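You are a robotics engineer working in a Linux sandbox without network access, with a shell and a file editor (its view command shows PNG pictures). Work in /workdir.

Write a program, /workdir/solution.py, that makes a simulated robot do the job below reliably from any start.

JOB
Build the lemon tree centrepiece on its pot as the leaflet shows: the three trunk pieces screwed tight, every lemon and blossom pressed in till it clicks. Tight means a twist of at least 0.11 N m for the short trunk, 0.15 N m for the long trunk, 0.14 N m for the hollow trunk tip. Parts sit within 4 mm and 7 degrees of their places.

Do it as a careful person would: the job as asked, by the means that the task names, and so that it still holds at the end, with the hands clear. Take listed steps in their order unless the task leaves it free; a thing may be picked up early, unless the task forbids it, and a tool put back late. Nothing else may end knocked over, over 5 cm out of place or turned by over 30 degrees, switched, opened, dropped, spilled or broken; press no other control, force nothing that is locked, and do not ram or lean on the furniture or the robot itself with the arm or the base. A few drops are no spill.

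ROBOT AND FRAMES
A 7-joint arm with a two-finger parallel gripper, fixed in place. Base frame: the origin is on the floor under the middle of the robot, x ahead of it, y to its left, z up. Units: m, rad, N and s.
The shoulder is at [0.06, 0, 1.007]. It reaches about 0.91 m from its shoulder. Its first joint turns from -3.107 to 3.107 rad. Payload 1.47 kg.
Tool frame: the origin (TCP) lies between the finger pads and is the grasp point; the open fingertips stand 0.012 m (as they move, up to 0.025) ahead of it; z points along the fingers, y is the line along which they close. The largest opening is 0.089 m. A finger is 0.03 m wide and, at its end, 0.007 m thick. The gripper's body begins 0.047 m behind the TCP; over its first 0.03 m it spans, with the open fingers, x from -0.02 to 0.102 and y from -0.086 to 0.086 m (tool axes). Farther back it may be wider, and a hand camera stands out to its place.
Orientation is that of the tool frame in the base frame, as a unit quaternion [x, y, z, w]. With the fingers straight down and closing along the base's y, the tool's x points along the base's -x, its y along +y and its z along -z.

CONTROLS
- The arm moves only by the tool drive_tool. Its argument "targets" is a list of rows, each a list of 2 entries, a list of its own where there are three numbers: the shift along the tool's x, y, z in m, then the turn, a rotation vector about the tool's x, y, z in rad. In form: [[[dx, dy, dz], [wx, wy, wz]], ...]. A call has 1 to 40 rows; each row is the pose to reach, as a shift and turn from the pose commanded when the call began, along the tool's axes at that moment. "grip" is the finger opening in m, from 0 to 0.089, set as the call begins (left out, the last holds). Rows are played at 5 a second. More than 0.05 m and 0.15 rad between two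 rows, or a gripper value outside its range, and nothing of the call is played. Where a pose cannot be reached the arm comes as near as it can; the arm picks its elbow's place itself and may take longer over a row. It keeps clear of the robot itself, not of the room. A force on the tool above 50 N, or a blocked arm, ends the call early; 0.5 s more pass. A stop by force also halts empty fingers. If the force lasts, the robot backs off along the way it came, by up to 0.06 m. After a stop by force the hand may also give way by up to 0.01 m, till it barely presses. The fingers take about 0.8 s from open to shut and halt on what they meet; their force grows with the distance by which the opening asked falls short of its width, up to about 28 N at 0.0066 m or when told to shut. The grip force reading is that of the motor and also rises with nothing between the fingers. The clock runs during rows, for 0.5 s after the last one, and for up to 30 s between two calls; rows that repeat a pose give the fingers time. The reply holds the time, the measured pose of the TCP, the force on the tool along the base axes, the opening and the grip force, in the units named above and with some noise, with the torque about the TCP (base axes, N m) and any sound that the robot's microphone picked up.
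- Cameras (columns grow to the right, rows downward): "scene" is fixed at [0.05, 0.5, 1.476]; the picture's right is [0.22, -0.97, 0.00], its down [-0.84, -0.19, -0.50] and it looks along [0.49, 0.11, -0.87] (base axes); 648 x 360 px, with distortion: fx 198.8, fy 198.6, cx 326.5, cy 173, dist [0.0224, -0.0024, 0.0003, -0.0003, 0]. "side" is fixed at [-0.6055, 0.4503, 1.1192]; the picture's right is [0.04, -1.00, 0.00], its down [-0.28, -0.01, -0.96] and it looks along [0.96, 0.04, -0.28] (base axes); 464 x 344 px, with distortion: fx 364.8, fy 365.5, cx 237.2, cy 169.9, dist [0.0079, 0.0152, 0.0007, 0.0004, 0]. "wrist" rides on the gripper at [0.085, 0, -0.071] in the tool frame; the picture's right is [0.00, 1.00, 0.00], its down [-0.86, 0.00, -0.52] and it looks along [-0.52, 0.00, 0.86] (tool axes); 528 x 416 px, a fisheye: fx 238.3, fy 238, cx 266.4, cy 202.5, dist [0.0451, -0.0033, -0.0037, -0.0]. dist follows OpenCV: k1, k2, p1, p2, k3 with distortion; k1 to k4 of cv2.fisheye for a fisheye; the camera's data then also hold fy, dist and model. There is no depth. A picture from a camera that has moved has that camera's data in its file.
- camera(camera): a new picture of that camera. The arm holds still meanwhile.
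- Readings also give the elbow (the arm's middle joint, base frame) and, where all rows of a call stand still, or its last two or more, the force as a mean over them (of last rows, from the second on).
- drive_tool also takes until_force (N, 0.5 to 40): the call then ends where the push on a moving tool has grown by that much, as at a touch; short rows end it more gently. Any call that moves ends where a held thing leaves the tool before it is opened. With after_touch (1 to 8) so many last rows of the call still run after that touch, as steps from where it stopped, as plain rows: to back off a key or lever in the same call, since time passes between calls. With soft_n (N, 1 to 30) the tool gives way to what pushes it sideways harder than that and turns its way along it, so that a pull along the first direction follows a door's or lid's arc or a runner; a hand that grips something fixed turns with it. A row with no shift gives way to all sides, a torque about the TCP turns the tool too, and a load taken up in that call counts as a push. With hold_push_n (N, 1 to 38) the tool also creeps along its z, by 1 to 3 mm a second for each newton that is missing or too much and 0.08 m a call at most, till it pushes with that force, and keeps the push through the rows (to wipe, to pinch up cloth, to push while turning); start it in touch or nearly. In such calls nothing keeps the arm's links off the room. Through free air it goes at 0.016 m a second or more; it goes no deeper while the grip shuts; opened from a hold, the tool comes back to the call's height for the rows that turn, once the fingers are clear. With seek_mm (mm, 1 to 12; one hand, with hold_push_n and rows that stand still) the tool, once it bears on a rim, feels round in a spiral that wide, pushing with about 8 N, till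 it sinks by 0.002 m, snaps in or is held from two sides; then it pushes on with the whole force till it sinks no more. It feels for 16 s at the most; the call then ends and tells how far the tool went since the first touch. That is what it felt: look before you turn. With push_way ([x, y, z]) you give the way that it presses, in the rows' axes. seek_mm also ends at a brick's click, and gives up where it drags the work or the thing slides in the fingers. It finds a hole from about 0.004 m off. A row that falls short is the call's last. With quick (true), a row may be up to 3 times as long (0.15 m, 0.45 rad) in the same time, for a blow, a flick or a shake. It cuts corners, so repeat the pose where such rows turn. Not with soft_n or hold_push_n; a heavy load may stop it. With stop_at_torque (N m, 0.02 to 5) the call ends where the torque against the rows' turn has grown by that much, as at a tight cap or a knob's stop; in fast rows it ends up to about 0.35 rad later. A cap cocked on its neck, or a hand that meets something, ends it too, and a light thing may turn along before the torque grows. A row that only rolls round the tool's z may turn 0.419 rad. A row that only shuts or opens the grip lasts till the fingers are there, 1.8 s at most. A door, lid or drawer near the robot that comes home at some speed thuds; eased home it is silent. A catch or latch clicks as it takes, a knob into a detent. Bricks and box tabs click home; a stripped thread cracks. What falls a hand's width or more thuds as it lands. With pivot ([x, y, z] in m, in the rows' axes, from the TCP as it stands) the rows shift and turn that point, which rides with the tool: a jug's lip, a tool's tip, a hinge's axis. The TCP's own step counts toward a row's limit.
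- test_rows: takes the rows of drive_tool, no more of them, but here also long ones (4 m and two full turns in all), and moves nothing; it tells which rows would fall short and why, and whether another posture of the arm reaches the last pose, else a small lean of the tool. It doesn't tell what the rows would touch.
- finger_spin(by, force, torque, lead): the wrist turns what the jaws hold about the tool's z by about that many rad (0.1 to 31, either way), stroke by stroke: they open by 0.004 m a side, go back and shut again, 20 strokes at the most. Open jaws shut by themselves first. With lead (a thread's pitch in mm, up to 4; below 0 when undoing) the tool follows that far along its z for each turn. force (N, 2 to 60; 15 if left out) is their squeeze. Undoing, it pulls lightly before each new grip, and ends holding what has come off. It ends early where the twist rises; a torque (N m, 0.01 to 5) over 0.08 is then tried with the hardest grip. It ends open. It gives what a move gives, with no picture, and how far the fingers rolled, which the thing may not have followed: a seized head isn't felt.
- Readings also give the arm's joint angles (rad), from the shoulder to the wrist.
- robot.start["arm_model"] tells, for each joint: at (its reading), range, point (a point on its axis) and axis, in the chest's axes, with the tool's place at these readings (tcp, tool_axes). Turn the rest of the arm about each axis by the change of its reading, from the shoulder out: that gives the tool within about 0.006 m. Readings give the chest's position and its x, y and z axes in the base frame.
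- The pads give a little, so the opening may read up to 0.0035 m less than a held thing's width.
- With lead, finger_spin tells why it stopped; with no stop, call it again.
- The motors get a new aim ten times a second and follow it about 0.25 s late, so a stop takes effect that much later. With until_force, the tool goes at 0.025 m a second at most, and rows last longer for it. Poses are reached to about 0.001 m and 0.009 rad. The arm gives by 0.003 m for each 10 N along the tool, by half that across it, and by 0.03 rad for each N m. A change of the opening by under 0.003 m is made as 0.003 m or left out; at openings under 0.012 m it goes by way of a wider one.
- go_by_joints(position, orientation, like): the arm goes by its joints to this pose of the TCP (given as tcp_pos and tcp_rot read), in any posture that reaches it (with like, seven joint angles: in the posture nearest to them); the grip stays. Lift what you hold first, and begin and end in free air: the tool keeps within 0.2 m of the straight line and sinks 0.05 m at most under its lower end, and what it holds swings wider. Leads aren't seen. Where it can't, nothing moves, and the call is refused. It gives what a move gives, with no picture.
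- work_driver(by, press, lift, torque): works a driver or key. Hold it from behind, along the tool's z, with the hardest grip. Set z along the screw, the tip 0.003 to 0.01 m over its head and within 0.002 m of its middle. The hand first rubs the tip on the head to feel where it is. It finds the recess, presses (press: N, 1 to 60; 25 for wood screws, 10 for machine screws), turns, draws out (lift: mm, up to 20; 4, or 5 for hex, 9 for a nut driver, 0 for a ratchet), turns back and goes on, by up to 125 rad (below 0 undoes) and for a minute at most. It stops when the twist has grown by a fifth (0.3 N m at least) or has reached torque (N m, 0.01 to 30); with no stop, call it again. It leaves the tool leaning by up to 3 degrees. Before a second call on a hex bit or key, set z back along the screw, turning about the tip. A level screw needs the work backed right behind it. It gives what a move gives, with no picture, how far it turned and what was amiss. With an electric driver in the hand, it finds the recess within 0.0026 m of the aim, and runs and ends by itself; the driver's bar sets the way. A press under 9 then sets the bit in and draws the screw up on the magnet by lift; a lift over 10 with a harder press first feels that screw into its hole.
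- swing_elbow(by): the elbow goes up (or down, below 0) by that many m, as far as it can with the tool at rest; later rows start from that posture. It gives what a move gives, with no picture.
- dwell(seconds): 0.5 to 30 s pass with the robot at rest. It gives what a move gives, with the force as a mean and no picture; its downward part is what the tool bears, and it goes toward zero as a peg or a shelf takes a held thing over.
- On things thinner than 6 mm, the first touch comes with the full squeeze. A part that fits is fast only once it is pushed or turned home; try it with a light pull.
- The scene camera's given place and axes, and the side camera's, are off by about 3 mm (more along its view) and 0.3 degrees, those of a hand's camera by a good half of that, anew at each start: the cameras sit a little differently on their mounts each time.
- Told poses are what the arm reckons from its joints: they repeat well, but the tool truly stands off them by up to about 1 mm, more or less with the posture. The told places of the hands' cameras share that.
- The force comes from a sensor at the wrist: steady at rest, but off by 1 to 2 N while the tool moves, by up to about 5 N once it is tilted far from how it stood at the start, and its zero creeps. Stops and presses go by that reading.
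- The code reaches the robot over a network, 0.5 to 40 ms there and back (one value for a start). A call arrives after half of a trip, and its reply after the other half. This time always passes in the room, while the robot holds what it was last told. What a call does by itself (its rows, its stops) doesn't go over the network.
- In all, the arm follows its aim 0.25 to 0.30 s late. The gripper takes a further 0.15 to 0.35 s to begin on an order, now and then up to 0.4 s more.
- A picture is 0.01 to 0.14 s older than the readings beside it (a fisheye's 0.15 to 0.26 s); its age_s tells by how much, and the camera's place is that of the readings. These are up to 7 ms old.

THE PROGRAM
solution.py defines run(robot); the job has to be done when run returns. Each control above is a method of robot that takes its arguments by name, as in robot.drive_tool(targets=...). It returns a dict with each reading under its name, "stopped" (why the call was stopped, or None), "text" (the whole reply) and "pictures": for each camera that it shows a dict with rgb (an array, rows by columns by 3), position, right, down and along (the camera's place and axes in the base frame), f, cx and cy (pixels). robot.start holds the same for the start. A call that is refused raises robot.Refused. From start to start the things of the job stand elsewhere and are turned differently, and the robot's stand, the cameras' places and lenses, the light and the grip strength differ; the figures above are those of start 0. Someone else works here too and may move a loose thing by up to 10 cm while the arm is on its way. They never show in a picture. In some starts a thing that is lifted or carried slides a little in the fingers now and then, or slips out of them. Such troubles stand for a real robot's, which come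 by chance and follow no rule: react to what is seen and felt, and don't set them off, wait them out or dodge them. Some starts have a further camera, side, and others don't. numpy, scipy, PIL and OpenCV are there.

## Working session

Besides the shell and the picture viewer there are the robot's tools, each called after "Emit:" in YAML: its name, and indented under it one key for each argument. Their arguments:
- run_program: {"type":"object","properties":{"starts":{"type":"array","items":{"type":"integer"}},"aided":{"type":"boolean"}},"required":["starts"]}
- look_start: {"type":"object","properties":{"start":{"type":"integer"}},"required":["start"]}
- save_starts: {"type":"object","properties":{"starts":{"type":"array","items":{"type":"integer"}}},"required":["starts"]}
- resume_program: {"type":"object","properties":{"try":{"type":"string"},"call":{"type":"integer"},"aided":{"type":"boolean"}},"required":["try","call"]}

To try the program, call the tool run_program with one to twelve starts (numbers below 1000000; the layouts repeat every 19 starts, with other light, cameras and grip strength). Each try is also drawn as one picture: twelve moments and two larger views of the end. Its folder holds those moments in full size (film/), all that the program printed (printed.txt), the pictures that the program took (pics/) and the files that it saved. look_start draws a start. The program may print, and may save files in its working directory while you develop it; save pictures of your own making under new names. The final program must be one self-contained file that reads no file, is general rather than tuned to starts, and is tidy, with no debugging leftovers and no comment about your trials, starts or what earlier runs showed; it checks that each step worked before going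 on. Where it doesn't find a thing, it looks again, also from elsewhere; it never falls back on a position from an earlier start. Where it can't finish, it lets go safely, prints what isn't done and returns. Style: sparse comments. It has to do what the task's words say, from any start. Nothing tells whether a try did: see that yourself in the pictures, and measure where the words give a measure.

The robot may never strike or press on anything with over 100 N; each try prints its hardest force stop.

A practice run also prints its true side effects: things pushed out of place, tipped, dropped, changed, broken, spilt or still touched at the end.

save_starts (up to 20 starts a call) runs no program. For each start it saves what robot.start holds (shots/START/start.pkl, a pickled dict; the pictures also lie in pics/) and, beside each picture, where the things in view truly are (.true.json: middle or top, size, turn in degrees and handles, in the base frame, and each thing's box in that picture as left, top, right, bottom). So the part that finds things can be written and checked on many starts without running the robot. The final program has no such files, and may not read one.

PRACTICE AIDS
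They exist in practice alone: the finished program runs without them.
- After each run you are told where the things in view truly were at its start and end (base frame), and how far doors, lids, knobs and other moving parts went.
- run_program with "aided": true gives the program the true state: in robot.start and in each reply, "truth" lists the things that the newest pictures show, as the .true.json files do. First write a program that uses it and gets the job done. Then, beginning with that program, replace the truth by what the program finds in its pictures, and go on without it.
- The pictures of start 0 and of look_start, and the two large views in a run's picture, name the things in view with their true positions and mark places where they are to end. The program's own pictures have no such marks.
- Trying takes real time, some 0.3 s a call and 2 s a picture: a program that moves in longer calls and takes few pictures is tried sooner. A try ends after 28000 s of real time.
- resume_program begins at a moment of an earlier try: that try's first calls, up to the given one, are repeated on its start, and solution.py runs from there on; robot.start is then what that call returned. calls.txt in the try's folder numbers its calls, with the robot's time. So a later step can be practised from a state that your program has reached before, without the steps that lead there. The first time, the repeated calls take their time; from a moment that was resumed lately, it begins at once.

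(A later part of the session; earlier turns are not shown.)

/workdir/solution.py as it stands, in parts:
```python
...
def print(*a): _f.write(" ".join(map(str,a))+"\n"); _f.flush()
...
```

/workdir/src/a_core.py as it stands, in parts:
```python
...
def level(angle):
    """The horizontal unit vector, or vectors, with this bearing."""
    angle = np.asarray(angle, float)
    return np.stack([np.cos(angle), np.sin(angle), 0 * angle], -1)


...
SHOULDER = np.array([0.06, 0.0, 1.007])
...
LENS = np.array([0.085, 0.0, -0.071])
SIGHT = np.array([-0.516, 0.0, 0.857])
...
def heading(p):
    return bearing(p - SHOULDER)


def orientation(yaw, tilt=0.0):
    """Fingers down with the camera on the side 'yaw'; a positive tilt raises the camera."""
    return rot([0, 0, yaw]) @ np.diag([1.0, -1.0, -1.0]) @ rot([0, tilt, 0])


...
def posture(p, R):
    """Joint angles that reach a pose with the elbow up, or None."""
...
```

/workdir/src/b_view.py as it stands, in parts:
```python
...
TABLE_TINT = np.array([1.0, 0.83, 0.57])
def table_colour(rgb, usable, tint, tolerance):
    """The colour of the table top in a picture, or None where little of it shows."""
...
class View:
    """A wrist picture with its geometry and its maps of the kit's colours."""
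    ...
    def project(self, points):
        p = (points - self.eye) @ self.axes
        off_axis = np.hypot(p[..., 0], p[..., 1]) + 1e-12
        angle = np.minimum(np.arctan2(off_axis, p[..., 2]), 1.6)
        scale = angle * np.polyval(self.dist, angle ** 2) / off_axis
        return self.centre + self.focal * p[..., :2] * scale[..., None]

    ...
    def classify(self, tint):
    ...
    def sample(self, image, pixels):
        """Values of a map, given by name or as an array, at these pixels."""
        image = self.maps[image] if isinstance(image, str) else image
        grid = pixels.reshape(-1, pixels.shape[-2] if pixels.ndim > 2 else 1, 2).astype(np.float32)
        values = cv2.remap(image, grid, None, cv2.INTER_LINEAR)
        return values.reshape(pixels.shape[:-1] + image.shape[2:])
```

View /workdir/v/a.png

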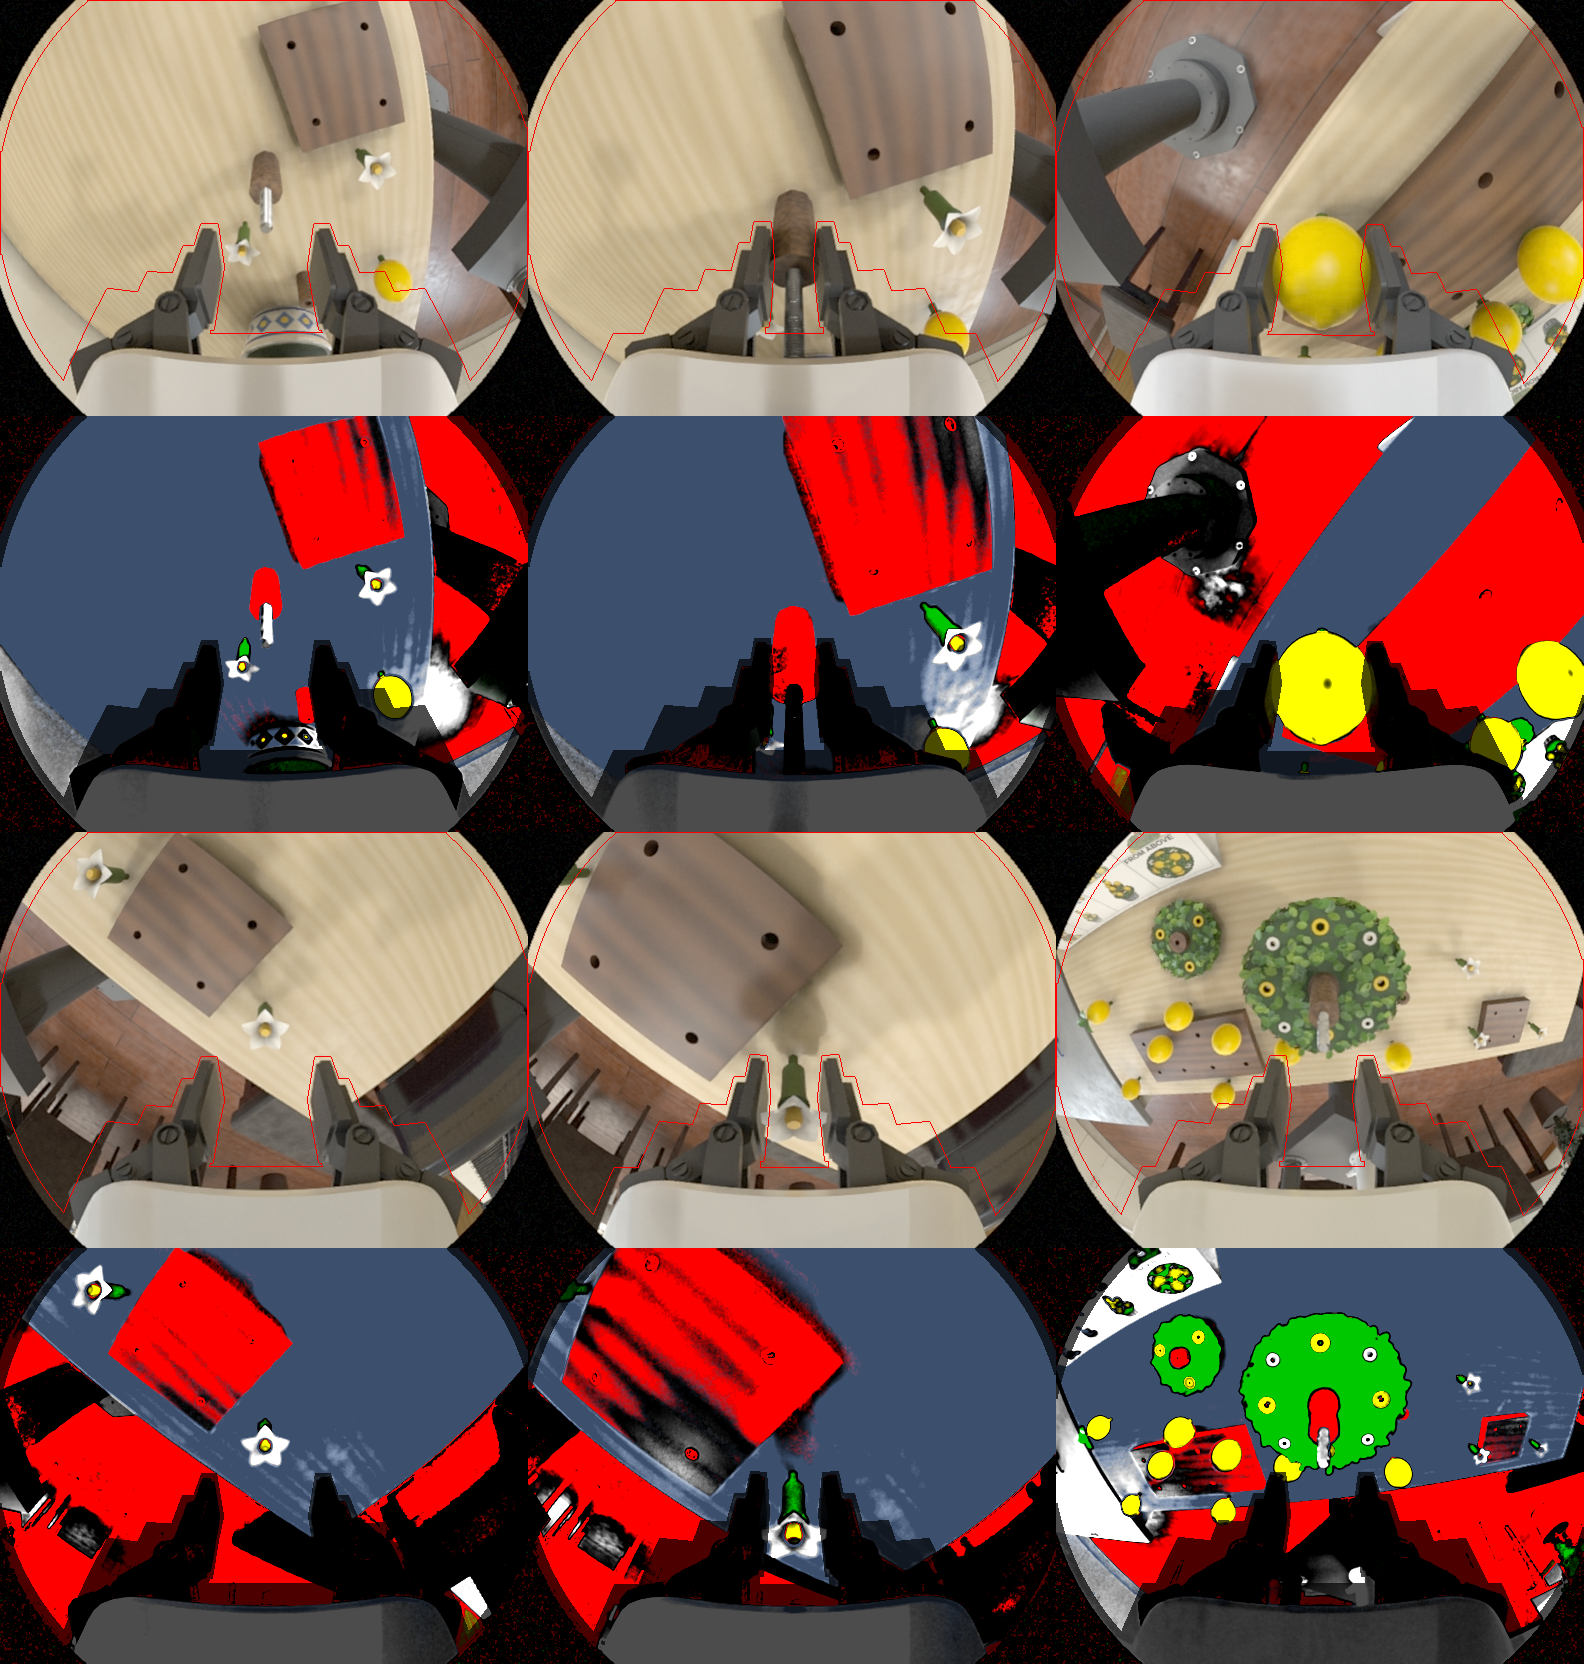

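```bash
cd /workdir; cat > x6.py <<'E'
import pickle
def run(robot):
    st={'r':robot.start}; log=[]; views=[]
    def jump(p,R):
        q=posture(p,R)
        if q is None: return False
        try: st['r']=robot.go_by_joints(position=p.tolist(),orientation=Rotation.from_matrix(R).as_quat().tolist(),like=q.tolist())
        except robot.Refused as e: print('refused',e); return False
        return True
    def shot(tag):
        pic=robot.camera(camera='wrist')['pictures']['wrist']; r=st['r']
        log.append((tag,pic,r['tcp_pos'],r['tcp_rot'],r['width']))
        v=View(pic,np.array(r['tcp_pos']),Rotation.from_quat(r['tcp_rot']).as_matrix(),r['width'],np.zeros(6),st.get('tint',TABLE_TINT)); views.append(v); return v
    def at(h,r,z): return np.r_[(SHOULDER+r*level(h))[:2],z]
    try:
        for h in (-.7,0,.7):
            if jump(at(h,.38,1.05),orientation(h+2.9)): shot('first')
        cs=[table_colour(v.rgb,v.usable,TABLE_TINT,[.07,.05,.03]) for v in views]; st['tint']=np.median([c/c[0] for c in cs if c is not None],0)
        g=np.stack(np.meshgrid(np.arange(-.3,1,.004),np.arange(-.95,.95,.004),[.809]),-1)[:,:,0]
        G=W=D=1e-6
        for v in views:
            v.classify(st['tint']); uv=v.project(g); u=v.sample('usable',uv); G=G+u*v.sample('green',uv); W=W+u*v.sample('white',uv); D=D+u
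        r=np.hypot(*np.meshgrid(*[np.arange(-20,21)*.004]*2)); k=lambda m:m/m.sum()
        S=cv2.filter2D(G/(D+.2),-1,k(r<.055))*cv2.filter2D(W/(D+.2),-1,k(abs(r-.066)<.004)); pot=g[np.unravel_index(S.argmax(),S.shape)]; H=heading(pot)
        print(pot.round(3),S.max().round(2))
        for h in (1.1,.55,0,-.55,-1.1):
            if jump(at(H+h,.38,1.03),orientation(H+h+2.9)): shot('near')
        for h in (-.8,-.27,.27,.8):
            if jump(at(H+h,.58,1.06),orientation(H+h,.3)): shot('far')
        for rel,tilt,d,off in ((-2.9,-.4,.23,0),(-2.2,0,.25,.09),(-1.45,0,.16,0),(0,0,.16,0),(.5,.45,.22,0),(1.45,0,.16,0),(2.2,0,.25,-.09),(2.9,0,.16,0)):
            R=orientation(H+rel,tilt); p=pot-R@(LENS+d*SIGHT+[0,off,0])
            if jump(p,R): shot('cal')
    finally: pickle.dump(log,open('log.pkl','wb'))
E
cat src/a_core.py src/b_view.py x6.py > solution.py
```

```text
(no output)
```

Emit:
run_program:
  starts: [20,21,22,23,27,32,33,36]

```text
start 20: the program ran to its end; ended at 45 s after 40 calls; force stops 0; side effects: none; picture: runs/009_start20/film.png
truly, at the start (base frame, m): large leaf wreath middle [0.763, 0.161, 0.755], turned -130.0 degrees; small leaf wreath middle [0.348, 0.61, 0.755], turned -172.0 degrees; short trunk middle [0.61, 0.445, 0.779], turned -159.0 degrees; long trunk middle [0.508, 0.117, 0.793], turned -22.0 degrees; hollow trunk tip middle [0.289, 0.385, 0.763], turned -53.0 degrees; lemon pick middle [0.059, 0.497, 0.777], turned -143.0 degrees; lemon pick middle [0.378, 0.314, 0.777], turned 121.0 degrees; lemon pick middle [0.025, 0.679, 0.777], turned 50.0 degrees; lemon pick middle [0.454, 0.191, 0.777], turned -150.0 degrees; lemon pick middle [0.179, 0.575, 0.783], turned -45.0 degrees; lemon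 pick middle [0.217, 0.726, 0.777], turned -137.0 degrees; lemon pick middle [0.284, 0.47, 0.783], turned -45.0 degrees; blossom pick middle [0.474, 0.049, 0.765], turned 76.0 degrees; blossom pick middle [0.565, 0.155, 0.765], turned 87.0 degrees; blossom pick middle [0.583, 0.37, 0.765], turned -21.0 degrees; blossom pick middle [0.409, 0.135, 0.765], turned 54.0 degrees
truly, at the end (base frame, m): large leaf wreath middle [0.763, 0.161, 0.755], turned -130.0 degrees; small leaf wreath middle [0.348, 0.61, 0.755], turned -172.0 degrees; short trunk middle [0.61, 0.445, 0.779], turned -159.0 degrees; long trunk middle [0.508, 0.117, 0.793], turned -22.0 degrees; hollow trunk tip middle [0.289, 0.385, 0.763], turned -53.0 degrees; lemon pick middle [0.059, 0.497, 0.777], turned -143.0 degrees; lemon pick middle [0.378, 0.314, 0.777], turned 121.0 degrees; lemon pick middle [0.025, 0.679, 0.777], turned 50.0 degrees; lemon pick middle [0.454, 0.191, 0.777], turned -150.0 degrees; lemon pick middle [0.179, 0.575, 0.783], turned -45.0 degrees; lemon pick middle [0.217, 0.726, 0.777], turned -137.0 degrees; lemon pick middle [0.284, 0.47, 0.783], turned -45.0 degrees; blossom pick middle [0.474, 0.049, 0.765], turned 76.0 degrees; blossom pick middle [0.565, 0.155, 0.765], turned 87.0 degrees; blossom pick middle [0.583, 0.37, 0.765], turned -21.0 degrees; blossom pick middle [0.409, 0.135, 0.765], turned 54.0 degrees
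[0.456 0.398 0.809] 0.37

start 21: the program ran to its end; ended at 42 s after 40 calls; force stops 0; side effects: none; picture: runs/009_start21/film.png
truly, at the start (base frame, m): large leaf wreath middle [0.646, -0.343, 0.755], turned 114.0 degrees; small leaf wreath middle [0.57, 0.226, 0.755], turned 80.0 degrees; short trunk middle [0.425, -0.102, 0.779], turned -2.0 degrees; long trunk middle [0.372, -0.214, 0.793], turned -76.0 degrees; hollow trunk tip middle [0.675, -0.181, 0.763], turned 100.0 degrees; lemon pick middle [0.299, 0.284, 0.777], turned 143.0 degrees; lemon pick middle [0.313, 0.1, 0.777], turned 161.0 degrees; lemon pick middle [0.394, 0.087, 0.777], turned 68.0 degrees; lemon pick middle [0.295, -0.12, 0.777], turned -56.0 degrees; lemon pick middle [0.453, 0.51, 0.777], turned 35.0 degrees; lemon pick middle [0.639, 0.063, 0.777], turned -55.0 degrees; lemon pick middle [0.37, -0.003, 0.777], turned 38.0 degrees; blossom pick middle [0.605, -0.137, 0.765], turned -2.0 degrees; blossom pick middle [0.321, -0.372, 0.765], turned -23.0 degrees; blossom pick middle [0.538, -0.18, 0.765], turned -52.0 degrees; blossom pick middle [0.487, -0.346, 0.765], turned -75.0 degrees
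truly, at the end (base frame, m): large leaf wreath middle [0.646, -0.343, 0.755], turned 114.0 degrees; small leaf wreath middle [0.57, 0.226, 0.755], turned 80.0 degrees; short trunk middle [0.425, -0.102, 0.779], turned -2.0 degrees; long trunk middle [0.372, -0.214, 0.793], turned -76.0 degrees; hollow trunk tip middle [0.675, -0.181, 0.763], turned 100.0 degrees; lemon pick middle [0.299, 0.284, 0.777], turned 143.0 degrees; lemon pick middle [0.313, 0.1, 0.777], turned 161.0 degrees; lemon pick middle [0.394, 0.087, 0.777], turned 68.0 degrees; lemon pick middle [0.295, -0.12, 0.777], turned -56.0 degrees; lemon pick middle [0.453, 0.51, 0.777], turned 35.0 degrees; lemon pick middle [0.639, 0.063, 0.777], turned -55.0 degrees; lemon pick middle [0.37, -0.003, 0.777], turned 38.0 degrees; blossom pick middle [0.605, -0.137, 0.765], turned -2.0 degrees; blossom pick middle [0.321, -0.372, 0.765], turned -23.0 degrees; blossom pick middle [0.538, -0.18, 0.765], turned -52.0 degrees; blossom pick middle [0.487, -0.346, 0.765], turned -75.0 degrees
[0.512 0.01  0.809] 0.57

start 22: the program ran to its end; ended at 43 s after 40 calls; force stops 0; side effects: none; picture: runs/009_start22/film.png
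truly, at the start (base frame, m): large leaf wreath middle [0.756, 0.304, 0.755], turned -119.0 degrees; small leaf wreath middle [0.273, 0.624, 0.755], turned -124.0 degrees; short trunk middle [0.516, 0.534, 0.779], turned 10.0 degrees; long trunk middle [0.456, 0.215, 0.793], turned -69.0 degrees; hollow trunk tip middle [0.428, 0.018, 0.763], turned -13.0 degrees; lemon pick middle [-0.101, 0.598, 0.777], turned 68.0 degrees; lemon pick middle [0.013, 0.553, 0.783], turned -45.0 degrees; lemon pick middle [0.066, 0.501, 0.783], turned -45.0 degrees; lemon pick middle [0.15, 0.351, 0.777], turned 147.0 degrees; lemon pick middle [0.011, 0.781, 0.777], turned -65.0 degrees; lemon pick middle [0.287, 0.339, 0.777], turned 132.0 degrees; lemon pick middle [0.234, 0.487, 0.777], turned -62.0 degrees; blossom pick middle [0.359, 0.291, 0.765], turned 22.0 degrees; blossom pick middle [0.296, 0.242, 0.765], turned -78.0 degrees; blossom pick middle [0.504, 0.392, 0.765], turned 6.0 degrees; blossom pick middle [0.543, 0.212, 0.765], turned 173.0 degrees
truly, at the end (base frame, m): large leaf wreath middle [0.756, 0.304, 0.755], turned -119.0 degrees; small leaf wreath middle [0.273, 0.624, 0.755], turned -124.0 degrees; short trunk middle [0.516, 0.534, 0.779], turned 10.0 degrees; long trunk middle [0.456, 0.215, 0.793], turned -69.0 degrees; hollow trunk tip middle [0.428, 0.018, 0.763], turned -13.0 degrees; lemon pick middle [-0.101, 0.598, 0.777], turned 68.0 degrees; lemon pick middle [0.013, 0.553, 0.783], turned -45.0 degrees; lemon pick middle [0.066, 0.501, 0.783], turned -45.0 degrees; lemon pick middle [0.15, 0.351, 0.777], turned 147.0 degrees; lemon pick middle [0.011, 0.781, 0.777], turned -65.0 degrees; lemon pick middle [0.287, 0.339, 0.777], turned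 132.0 degrees; lemon pick middle [0.234, 0.487, 0.777], turned -62.0 degrees; blossom pick middle [0.359, 0.291, 0.765], turned 22.0 degrees; blossom pick middle [0.296, 0.242, 0.765], turned -78.0 degrees; blossom pick middle [0.504, 0.392, 0.765], turned 6.0 degrees; blossom pick middle [0.543, 0.212, 0.765], turned 173.0 degrees
[0.356 0.438 0.809] 0.59

start 23: the program ran to its end; ended at 43 s after 40 calls; force stops 0; side effects: none; picture: runs/009_start23/film.png
truly, at the start (base frame, m): large leaf wreath middle [0.679, -0.227, 0.755], turned 73.0 degrees; small leaf wreath middle [0.697, 0.303, 0.755], turned -163.0 degrees; short trunk middle [0.462, -0.058, 0.779], turned -40.0 degrees; long trunk middle [0.552, -0.07, 0.793], turned -117.0 degrees; hollow trunk tip middle [0.497, 0.16, 0.763], turned 47.0 degrees; lemon pick middle [0.451, 0.506, 0.783], turned -90.0 degrees; lemon pick middle [0.472, 0.611, 0.777], turned 67.0 degrees; lemon pick middle [0.722, 0.43, 0.777], turned -171.0 degrees; lemon pick middle [0.372, 0.429, 0.777], turned 65.0 degrees; lemon pick middle [0.527, 0.432, 0.783], turned -90.0 degrees; lemon pick middle [0.611, 0.503, 0.777], turned 152.0 degrees; lemon pick middle [0.745, 0.183, 0.777], turned -17.0 degrees; blossom pick middle [0.435, 0.033, 0.765], turned -72.0 degrees; blossom pick middle [0.421, -0.129, 0.765], turned 28.0 degrees; blossom pick middle [0.584, -0.002, 0.765], turned -17.0 degrees; blossom pick middle [0.659, -0.075, 0.765], turned 91.0 degrees
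truly, at the end (base frame, m): large leaf wreath middle [0.679, -0.227, 0.755], turned 73.0 degrees; small leaf wreath middle [0.697, 0.303, 0.755], turned -163.0 degrees; short trunk middle [0.462, -0.058, 0.779], turned -40.0 degrees; long trunk middle [0.552, -0.07, 0.793], turned -117.0 degrees; hollow trunk tip middle [0.497, 0.16, 0.763], turned 47.0 degrees; lemon pick middle [0.451, 0.506, 0.783], turned -90.0 degrees; lemon pick middle [0.472, 0.611, 0.777], turned 67.0 degrees; lemon pick middle [0.722, 0.43, 0.777], turned -171.0 degrees; lemon pick middle [0.372, 0.429, 0.777], turned 65.0 degrees; lemon pick middle [0.527, 0.432, 0.783], turned -90.0 degrees; lemon pick middle [0.611, 0.503, 0.777], turned 152.0 degrees; lemon pick middle [0.745, 0.183, 0.777], turned -17.0 degrees; blossom pick middle [0.435, 0.033, 0.765], turned -72.0 degrees; blossom pick middle [0.421, -0.129, 0.765], turned 28.0 degrees; blossom pick middle [0.584, -0.002, 0.765], turned -17.0 degrees; blossom pick middle [0.659, -0.075, 0.765], turned 91.0 degrees
[0.608 0.106 0.809] 0.46

start 27: the program crashed; ended at 11 s after 6 calls; force stops 0; side effects: none; picture: runs/009_start27/film.png
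truly, at the start (base frame, m): large leaf wreath middle [0.746, 0.46, 0.755], turned -110.0 degrees; small leaf wreath middle [0.36, 0.622, 0.755], turned 142.0 degrees; short trunk middle [0.503, 0.351, 0.779], turned 166.0 degrees; long trunk middle [0.47, 0.312, 0.793], turned -16.0 degrees; hollow trunk tip middle [0.35, 0.185, 0.763], turned 76.0 degrees; lemon pick middle [0.134, 0.763, 0.777], turned -17.0 degrees; lemon pick middle [0.04, 0.526, 0.777], turned 56.0 degrees; lemon pick middle [0.209, 0.641, 0.777], turned -175.0 degrees; lemon pick middle [0.296, 0.473, 0.777], turned -44.0 degrees; lemon pick middle [0.141, 0.382, 0.777], turned -101.0 degrees; lemon pick middle [0.303, 0.738, 0.777], turned 1.0 degrees; lemon pick middle [0.343, 0.324, 0.777], turned 18.0 degrees; blossom pick middle [0.687, 0.002, 0.765], turned -83.0 degrees; blossom pick middle [0.431, 0.208, 0.765], turned 25.0 degrees; blossom pick middle [0.593, -0.009, 0.765], turned 67.0 degrees; blossom pick middle [0.423, 0.132, 0.765], turned 54.0 degrees
truly, at the end (base frame, m): large leaf wreath middle [0.746, 0.46, 0.755], turned -110.0 degrees; small leaf wreath middle [0.36, 0.622, 0.755], turned 142.0 degrees; short trunk middle [0.503, 0.351, 0.779], turned 166.0 degrees; long trunk middle [0.47, 0.312, 0.793], turned -16.0 degrees; hollow trunk tip middle [0.35, 0.185, 0.763], turned 76.0 degrees; lemon pick middle [0.134, 0.763, 0.777], turned -17.0 degrees; lemon pick middle [0.04, 0.526, 0.777], turned 56.0 degrees; lemon pick middle [0.209, 0.641, 0.777], turned -175.0 degrees; lemon pick middle [0.296, 0.473, 0.777], turned -44.0 degrees; lemon pick middle [0.141, 0.382, 0.777], turned -101.0 degrees; lemon pick middle [0.303, 0.738, 0.777], turned 1.0 degrees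; lemon pick middle [0.343, 0.324, 0.777], turned 18.0 degrees; blossom pick middle [0.687, 0.002, 0.765], turned -83.0 degrees; blossom pick middle [0.431, 0.208, 0.765], turned 25.0 degrees; blossom pick middle [0.593, -0.009, 0.765], turned 67.0 degrees; blossom pick middle [0.423, 0.132, 0.765], turned 54.0 degrees
  return _methods._mean(a, axis=axis, dtype=dtype,
  ret = ret.dtype.type(ret / rcount)
Traceback (most recent call last):
  File "solution.py", line 252, in run
    v.classify(st['tint']); uv=v.project(g); u=v.sample('usable',uv); G=G+u*v.sample('green',uv); W=W+u*v.sample('white',uv); D=D+u
    ~~~~~~~~~~^^^^^^^^^^^^
  File "solution.py", line 210, in classify
    table = table_colour(rgb, self.usable, tint, [0.04])
  File "solution.py", line 153, in table_colour
    alike = pixels[(np.abs(hue - np.log(tint[1:])) < [spread, 2 * spread]).all(1)]
                                        ~~~~^^^^
IndexError: invalid index to scalar variable.

start 32: the program ran to its end; ended at 49 s after 40 calls; force stops 0; side effects: none; picture: runs/009_start32/film.png
truly, at the start (base frame, m): large leaf wreath middle [0.699, -0.199, 0.755], turned 178.0 degrees; small leaf wreath middle [0.576, 0.452, 0.755], turned 8.0 degrees; short trunk middle [0.367, -0.246, 0.779], turned -80.0 degrees; long trunk middle [0.466, 0.09, 0.793], turned -54.0 degrees; hollow trunk tip middle [0.609, 0.011, 0.763], turned 118.0 degrees; lemon pick middle [0.452, 0.327, 0.777], turned -16.0 degrees; lemon pick middle [0.351, 0.532, 0.783], turned -90.0 degrees; lemon pick middle [0.351, 0.458, 0.783], turned -90.0 degrees; lemon pick middle [0.345, 0.129, 0.777], turned 100.0 degrees; lemon pick middle [0.427, 0.532, 0.783], turned -90.0 degrees; lemon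 pick middle [0.335, 0.231, 0.777], turned 31.0 degrees; lemon pick middle [0.63, 0.641, 0.777], turned 109.0 degrees; blossom pick middle [0.466, -0.105, 0.765], turned -162.0 degrees; blossom pick middle [0.387, 0.004, 0.765], turned 160.0 degrees; blossom pick middle [0.476, -0.033, 0.765], turned 156.0 degrees; blossom pick middle [0.514, 0.041, 0.765], turned 178.0 degrees
truly, at the end (base frame, m): large leaf wreath middle [0.699, -0.199, 0.755], turned 178.0 degrees; small leaf wreath middle [0.576, 0.452, 0.755], turned 8.0 degrees; short trunk middle [0.367, -0.246, 0.779], turned -80.0 degrees; long trunk middle [0.466, 0.09, 0.793], turned -54.0 degrees; hollow trunk tip middle [0.609, 0.011, 0.763], turned 118.0 degrees; lemon pick middle [0.452, 0.327, 0.777], turned -16.0 degrees; lemon pick middle [0.351, 0.532, 0.783], turned -90.0 degrees; lemon pick middle [0.351, 0.458, 0.783], turned -90.0 degrees; lemon pick middle [0.345, 0.129, 0.777], turned 100.0 degrees; lemon pick middle [0.427, 0.532, 0.783], turned -90.0 degrees; lemon pick middle [0.335, 0.231, 0.777], turned 31.0 degrees; lemon pick middle [0.63, 0.641, 0.777], turned 109.0 degrees; blossom pick middle [0.466, -0.105, 0.765], turned -162.0 degrees; blossom pick middle [0.387, 0.004, 0.765], turned 160.0 degrees; blossom pick middle [0.476, -0.033, 0.765], turned 156.0 degrees; blossom pick middle [0.514, 0.041, 0.765], turned 178.0 degrees
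[0.508 0.21  0.809] 0.64

start 33: the program ran to its end; ended at 45 s after 40 calls; force stops 0; side effects: none; picture: runs/009_start33/film.png
truly, at the start (base frame, m): large leaf wreath middle [0.739, -0.051, 0.755], turned 132.0 degrees; small leaf wreath middle [0.573, 0.406, 0.755], turned -41.0 degrees; short trunk middle [0.345, 0.11, 0.779], turned 114.0 degrees; long trunk middle [0.464, -0.111, 0.793], turned -112.0 degrees; hollow trunk tip middle [0.339, -0.27, 0.763], turned 165.0 degrees; lemon pick middle [0.404, 0.723, 0.777], turned -81.0 degrees; lemon pick middle [0.362, 0.524, 0.783], turned -89.0 degrees; lemon pick middle [0.315, 0.38, 0.777], turned -68.0 degrees; lemon pick middle [0.338, 0.248, 0.777], turned 176.0 degrees; lemon pick middle [0.438, 0.525, 0.783], turned -89.0 degrees; lemon pick middle [0.605, 0.549, 0.777], turned 124.0 degrees; lemon pick middle [0.44, 0.377, 0.783], turned -89.0 degrees; blossom pick middle [0.576, 0.038, 0.765], turned 69.0 degrees; blossom pick middle [0.282, 0.142, 0.765], turned 112.0 degrees; blossom pick middle [0.425, 0.036, 0.765], turned 135.0 degrees; blossom pick middle [0.409, 0.139, 0.765], turned 101.0 degrees
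truly, at the end (base frame, m): large leaf wreath middle [0.739, -0.051, 0.755], turned 132.0 degrees; small leaf wreath middle [0.573, 0.406, 0.755], turned -41.0 degrees; short trunk middle [0.345, 0.11, 0.779], turned 114.0 degrees; long trunk middle [0.464, -0.111, 0.793], turned -112.0 degrees; hollow trunk tip middle [0.339, -0.27, 0.763], turned 165.0 degrees; lemon pick middle [0.404, 0.723, 0.777], turned -81.0 degrees; lemon pick middle [0.362, 0.524, 0.783], turned -89.0 degrees; lemon pick middle [0.315, 0.38, 0.777], turned -68.0 degrees; lemon pick middle [0.338, 0.248, 0.777], turned 176.0 degrees; lemon pick middle [0.438, 0.525, 0.783], turned -89.0 degrees; lemon pick middle [0.605, 0.549, 0.777], turned 124.0 degrees; lemon pick middle [0.44, 0.377, 0.783], turned -89.0 degrees; blossom pick middle [0.576, 0.038, 0.765], turned 69.0 degrees; blossom pick middle [0.282, 0.142, 0.765], turned 112.0 degrees; blossom pick middle [0.425, 0.036, 0.765], turned 135.0 degrees; blossom pick middle [0.409, 0.139, 0.765], turned 101.0 degrees
[0.512 0.206 0.809] 0.65

start 36: the program ran to its end; ended at 47 s after 40 calls; force stops 0; side effects: none; picture: runs/009_start36/film.png
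truly, at the start (base frame, m): large leaf wreath middle [0.406, -0.63, 0.755], turned 115.0 degrees; small leaf wreath middle [0.587, -0.233, 0.755], turned -149.0 degrees; short trunk middle [0.512, -0.36, 0.779], turned -125.0 degrees; long trunk middle [0.146, -0.314, 0.793], turned -113.0 degrees; hollow trunk tip middle [0.177, -0.408, 0.763], turned 153.0 degrees; lemon pick middle [0.57, 0.159, 0.777], turned 79.0 degrees; lemon pick middle [0.483, -0.014, 0.783], turned -135.0 degrees; lemon pick middle [0.43, -0.066, 0.783], turned -135.0 degrees; lemon pick middle [0.294, -0.146, 0.777], turned 28.0 degrees; lemon pick middle [0.713, 0.064, 0.777], turned -68.0 degrees; lemon pick middle [0.277, -0.252, 0.777], turned 90.0 degrees; lemon pick middle [0.728, -0.044, 0.777], turned 171.0 degrees; blossom pick middle [0.099, -0.559, 0.765], turned -149.0 degrees; blossom pick middle [-0.046, -0.609, 0.765], turned 78.0 degrees; blossom pick middle [0.239, -0.439, 0.765], turned -148.0 degrees; blossom pick middle [0.203, -0.755, 0.765], turned 127.0 degrees
truly, at the end (base frame, m): large leaf wreath middle [0.406, -0.63, 0.755], turned 115.0 degrees; small leaf wreath middle [0.587, -0.233, 0.755], turned -149.0 degrees; short trunk middle [0.512, -0.36, 0.779], turned -125.0 degrees; long trunk middle [0.146, -0.314, 0.793], turned -113.0 degrees; hollow trunk tip middle [0.177, -0.408, 0.763], turned 153.0 degrees; lemon pick middle [0.57, 0.159, 0.777], turned 79.0 degrees; lemon pick middle [0.483, -0.014, 0.783], turned -135.0 degrees; lemon pick middle [0.43, -0.066, 0.783], turned -135.0 degrees; lemon pick middle [0.294, -0.146, 0.777], turned 28.0 degrees; lemon pick middle [0.713, 0.064, 0.777], turned -68.0 degrees; lemon pick middle [0.277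, -0.252, 0.777], turned 90.0 degrees; lemon pick middle [0.728, -0.044, 0.777], turned 171.0 degrees; blossom pick middle [0.099, -0.559, 0.765], turned -149.0 degrees; blossom pick middle [-0.046, -0.609, 0.765], turned 78.0 degrees; blossom pick middle [0.239, -0.439, 0.765], turned -148.0 degrees; blossom pick middle [0.203, -0.755, 0.765], turned 127.0 degrees
[ 0.368 -0.354  0.809] 0.64
```

```bash
cd /workdir && ls -la && cat src/a_core.py
```

```text
total 120
drwxr-xr-x  8 agent agent  4096 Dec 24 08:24 .
drwxr-xr-x 22 root  root   4096 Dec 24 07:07 ..
-rw-r--r--  1 agent agent  1012 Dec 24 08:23 c1.py
-rw-r--r--  1 agent agent   176 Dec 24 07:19 cal0.npy
-rw-r--r--  1 agent agent  1608 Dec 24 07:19 cam.py
-rw-r--r--  1 agent agent  1759 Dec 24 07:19 g1.py
-rw-r--r--  1 agent agent  1216 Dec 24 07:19 g2.py
-rw-r--r--  1 agent agent  2261 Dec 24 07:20 g3.py
-rw-r--r--  1 agent agent   772 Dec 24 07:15 kin.py
-rw-r--r--  1 agent agent   183 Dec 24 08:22 lg.sh
drwxr-xr-x  2 agent agent  4096 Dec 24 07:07 pics
drwxr-xr-x 17 agent agent  4096 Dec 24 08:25 runs
drwxr-xr-x 21 agent agent  4096 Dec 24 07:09 shots
-rw-r--r--  1 agent agent 11323 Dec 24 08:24 solution.py
drwxr-xr-x  2 agent agent  4096 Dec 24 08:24 src
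drwxr-xr-x  3 agent agent  4096 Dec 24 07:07 start0
-rw-r--r--  1 agent agent   995 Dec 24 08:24 t1.py
-rw-r--r--  1 agent agent   786 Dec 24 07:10 truth.py
drwxr-xr-x  2 agent agent  4096 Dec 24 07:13 v
-rw-r--r--  1 agent agent   601 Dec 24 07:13 vw.py
-rw-r--r--  1 agent agent  1312 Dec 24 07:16 x1.py
-rw-r--r--  1 agent agent   833 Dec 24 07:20 x2.py
-rw-r--r--  1 agent agent   524 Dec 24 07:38 x3.py
-rw-r--r--  1 agent agent  2280 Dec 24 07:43 x4.py
-rw-r--r--  1 agent agent  2275 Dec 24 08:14 x5.py
-rw-r--r--  1 agent agent  2106 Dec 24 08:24 x6.py
-rw-r--r--  1 agent agent  4000 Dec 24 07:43 xlib.py
"""Builds the lemon tree centrepiece, guided by the wrist camera and the force sensor."""
from dataclasses import dataclass, field

import cv2
import numpy as np
from scipy import ndimage
from scipy.optimize import least_squares
from scipy.spatial.transform import Rotation

UP = np.array([0.0, 0.0, 1.0])


class Trouble(Exception):
    """A step did not work."""


# ---------------------------------------------------------------- geometry

def rot(vector):
    return cv2.Rodrigues(np.asarray(vector, float))[0]


def rotvec(matrix):
    return Rotation.from_matrix(matrix).as_rotvec()


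def unit(v):
    return v / (np.linalg.norm(v, axis=-1, keepdims=True) + 1e-12)


def wrap(angle, period=2 * np.pi):
    return (angle + period / 2) % period - period / 2


def level(angle):
    """The horizontal unit vector, or vectors, with this bearing."""
    angle = np.asarray(angle, float)
    return np.stack([np.cos(angle), np.sin(angle), 0 * angle], -1)


def bearing(v):
    return np.arctan2(v[..., 1], v[..., 0])


def apart(a, b):
    return np.linalg.norm((np.asarray(a) - b)[..., :2], axis=-1)


def between(a, b):
    return np.arccos(np.clip(a @ b, -1, 1))


def swing(a, b):
    """The smallest rotation that takes direction a to direction b."""
    return rot(unit(np.cross(a, b)) * between(a, b))


def ramp(x, low, high):
    return np.clip((x - low) / (high - low), 0, 1)


# ---------------------------------------------------------------- the robot's shape

SHOULDER = np.array([0.06, 0.0, 1.007])
JOINT_AXES = np.array([[0, 0, 1.0], [0, 1, 0]] * 3 + [[0, 0, 1]])
JOINT_POINTS = SHOULDER + [[0, 0, 0], [0, 0, 0], [0, 0, 0.293], [0.0525, 0, 0.293],
                           [-0.025, 0, 0.6355], [-0.025, 0, 0.6355], [-0.101, 0, 0.7325]]
UPRIGHT_TCP = SHOULDER + [-0.101, 0, 0.8825]
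JOINT_LOW = np.array([-3.0, -1.9, -3.0, 0.62, -3.0, -1.55, -2.97])
JOINT_HIGH = np.array([3.0, 1.95, 3.0, 3.05, 3.0, 3.0, 2.97])
LENS = np.array([0.085, 0.0, -0.071])
SIGHT = np.array([-0.516, 0.0, 0.857])
WIDEST = 0.089


def heading(p):
    return bearing(p - SHOULDER)


def orientation(yaw, tilt=0.0):
    """Fingers down with the camera on the side 'yaw'; a positive tilt raises the camera."""
    return rot([0, 0, yaw]) @ np.diag([1.0, -1.0, -1.0]) @ rot([0, tilt, 0])


def forward(q):
    turn, shift, points, axes = np.eye(3), np.zeros(3), [], []
    for axis, point, angle in zip(JOINT_AXES, JOINT_POINTS, q):
        points.append(turn @ point + shift)
        axes.append(turn @ axis)
        step = rot(axis * angle)
        shift = turn @ (point - step @ point) + shift
        turn = turn @ step
    return turn @ UPRIGHT_TCP + shift, turn * [-1, -1, 1], np.array(points), np.array(axes)


def posture(p, R):
    """Joint angles that reach a pose with the elbow up, or None."""
    if np.linalg.norm(p - 0.247 * R[:, 2] - SHOULDER) > 0.725:
        return None
    h = heading(p - 0.247 * R[:, 2])
    q = np.array([h, 0.3, 0, 1.7, 0, 1.1, wrap(h - np.arctan2(R[0, 1], -R[1, 1]))])
    for _ in range(30):
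        tcp, turn, points, axes = forward(q)
        error = np.r_[p - tcp, 0.3 * rotvec(R @ turn.T)]
        if np.linalg.norm(error) < 1e-4:
            q[[4, 6]] = wrap(q[[4, 6]])
            return q if np.all((q > JOINT_LOW) & (q < JOINT_HIGH)) else None
        J = np.vstack([np.cross(axes, tcp - points).T, 0.3 * axes.T])
        J[:, 2] = 0
        step = J.T @ np.linalg.solve(J @ J.T + 1e-5 * np.eye(6), error)
        q = q + step * min(1.0, 0.5 / np.abs(step).max())
        q[3] = max(q[3], 0.5)
    return None


def fingertip(width):
    """How far the fingertips stand ahead of the TCP: they swing on links as they close."""
    return np.sqrt(0.055 ** 2 - (width / 2 - 0.009) ** 2) - 0.030


def finger_boxes(width):
    """Both fingers as boxes (x, y and z ranges) in the tool frame."""
    w, tip = width / 2, fingertip(width)
    right = [((-0.015, 0.015), (w, w + 0.007), (tip - 0.017, tip)),
             ((-0.015, 0.015), (w, w + 0.012), (tip - 0.040, tip - 0.017)),
             ((-0.017, 0.017), (w + 0.002, w + 0.022), (tip - 0.050, tip - 0.036)),
             ((-0.017, 0.017), (w + 0.002, w + 0.036), (-0.075, tip - 0.047))]
    return right + [(x, (-y[1], -y[0]), z) for x, y, z in right]


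PALM = ((-0.02, 0.022), (-0.056, 0.056), (-0.077, -0.047))
CAMERA_BOX = ((0.02, 0.102), (-0.05, 0.05), (-0.11, -0.047))
WRIST_BOX = ((-0.04, 0.04), (-0.055, 0.055), (-0.25, -0.077))


def box_surface(box, step):
    ticks = [np.linspace(a, b, int(np.ceil((b - a) / step)) + 1) for a, b in box]
    points = np.stack(np.meshgrid(*ticks, indexing="ij"), -1).reshape(-1, 3)
    return points[np.isclose(points[..., None], np.array(box)).any((1, 2))]
```

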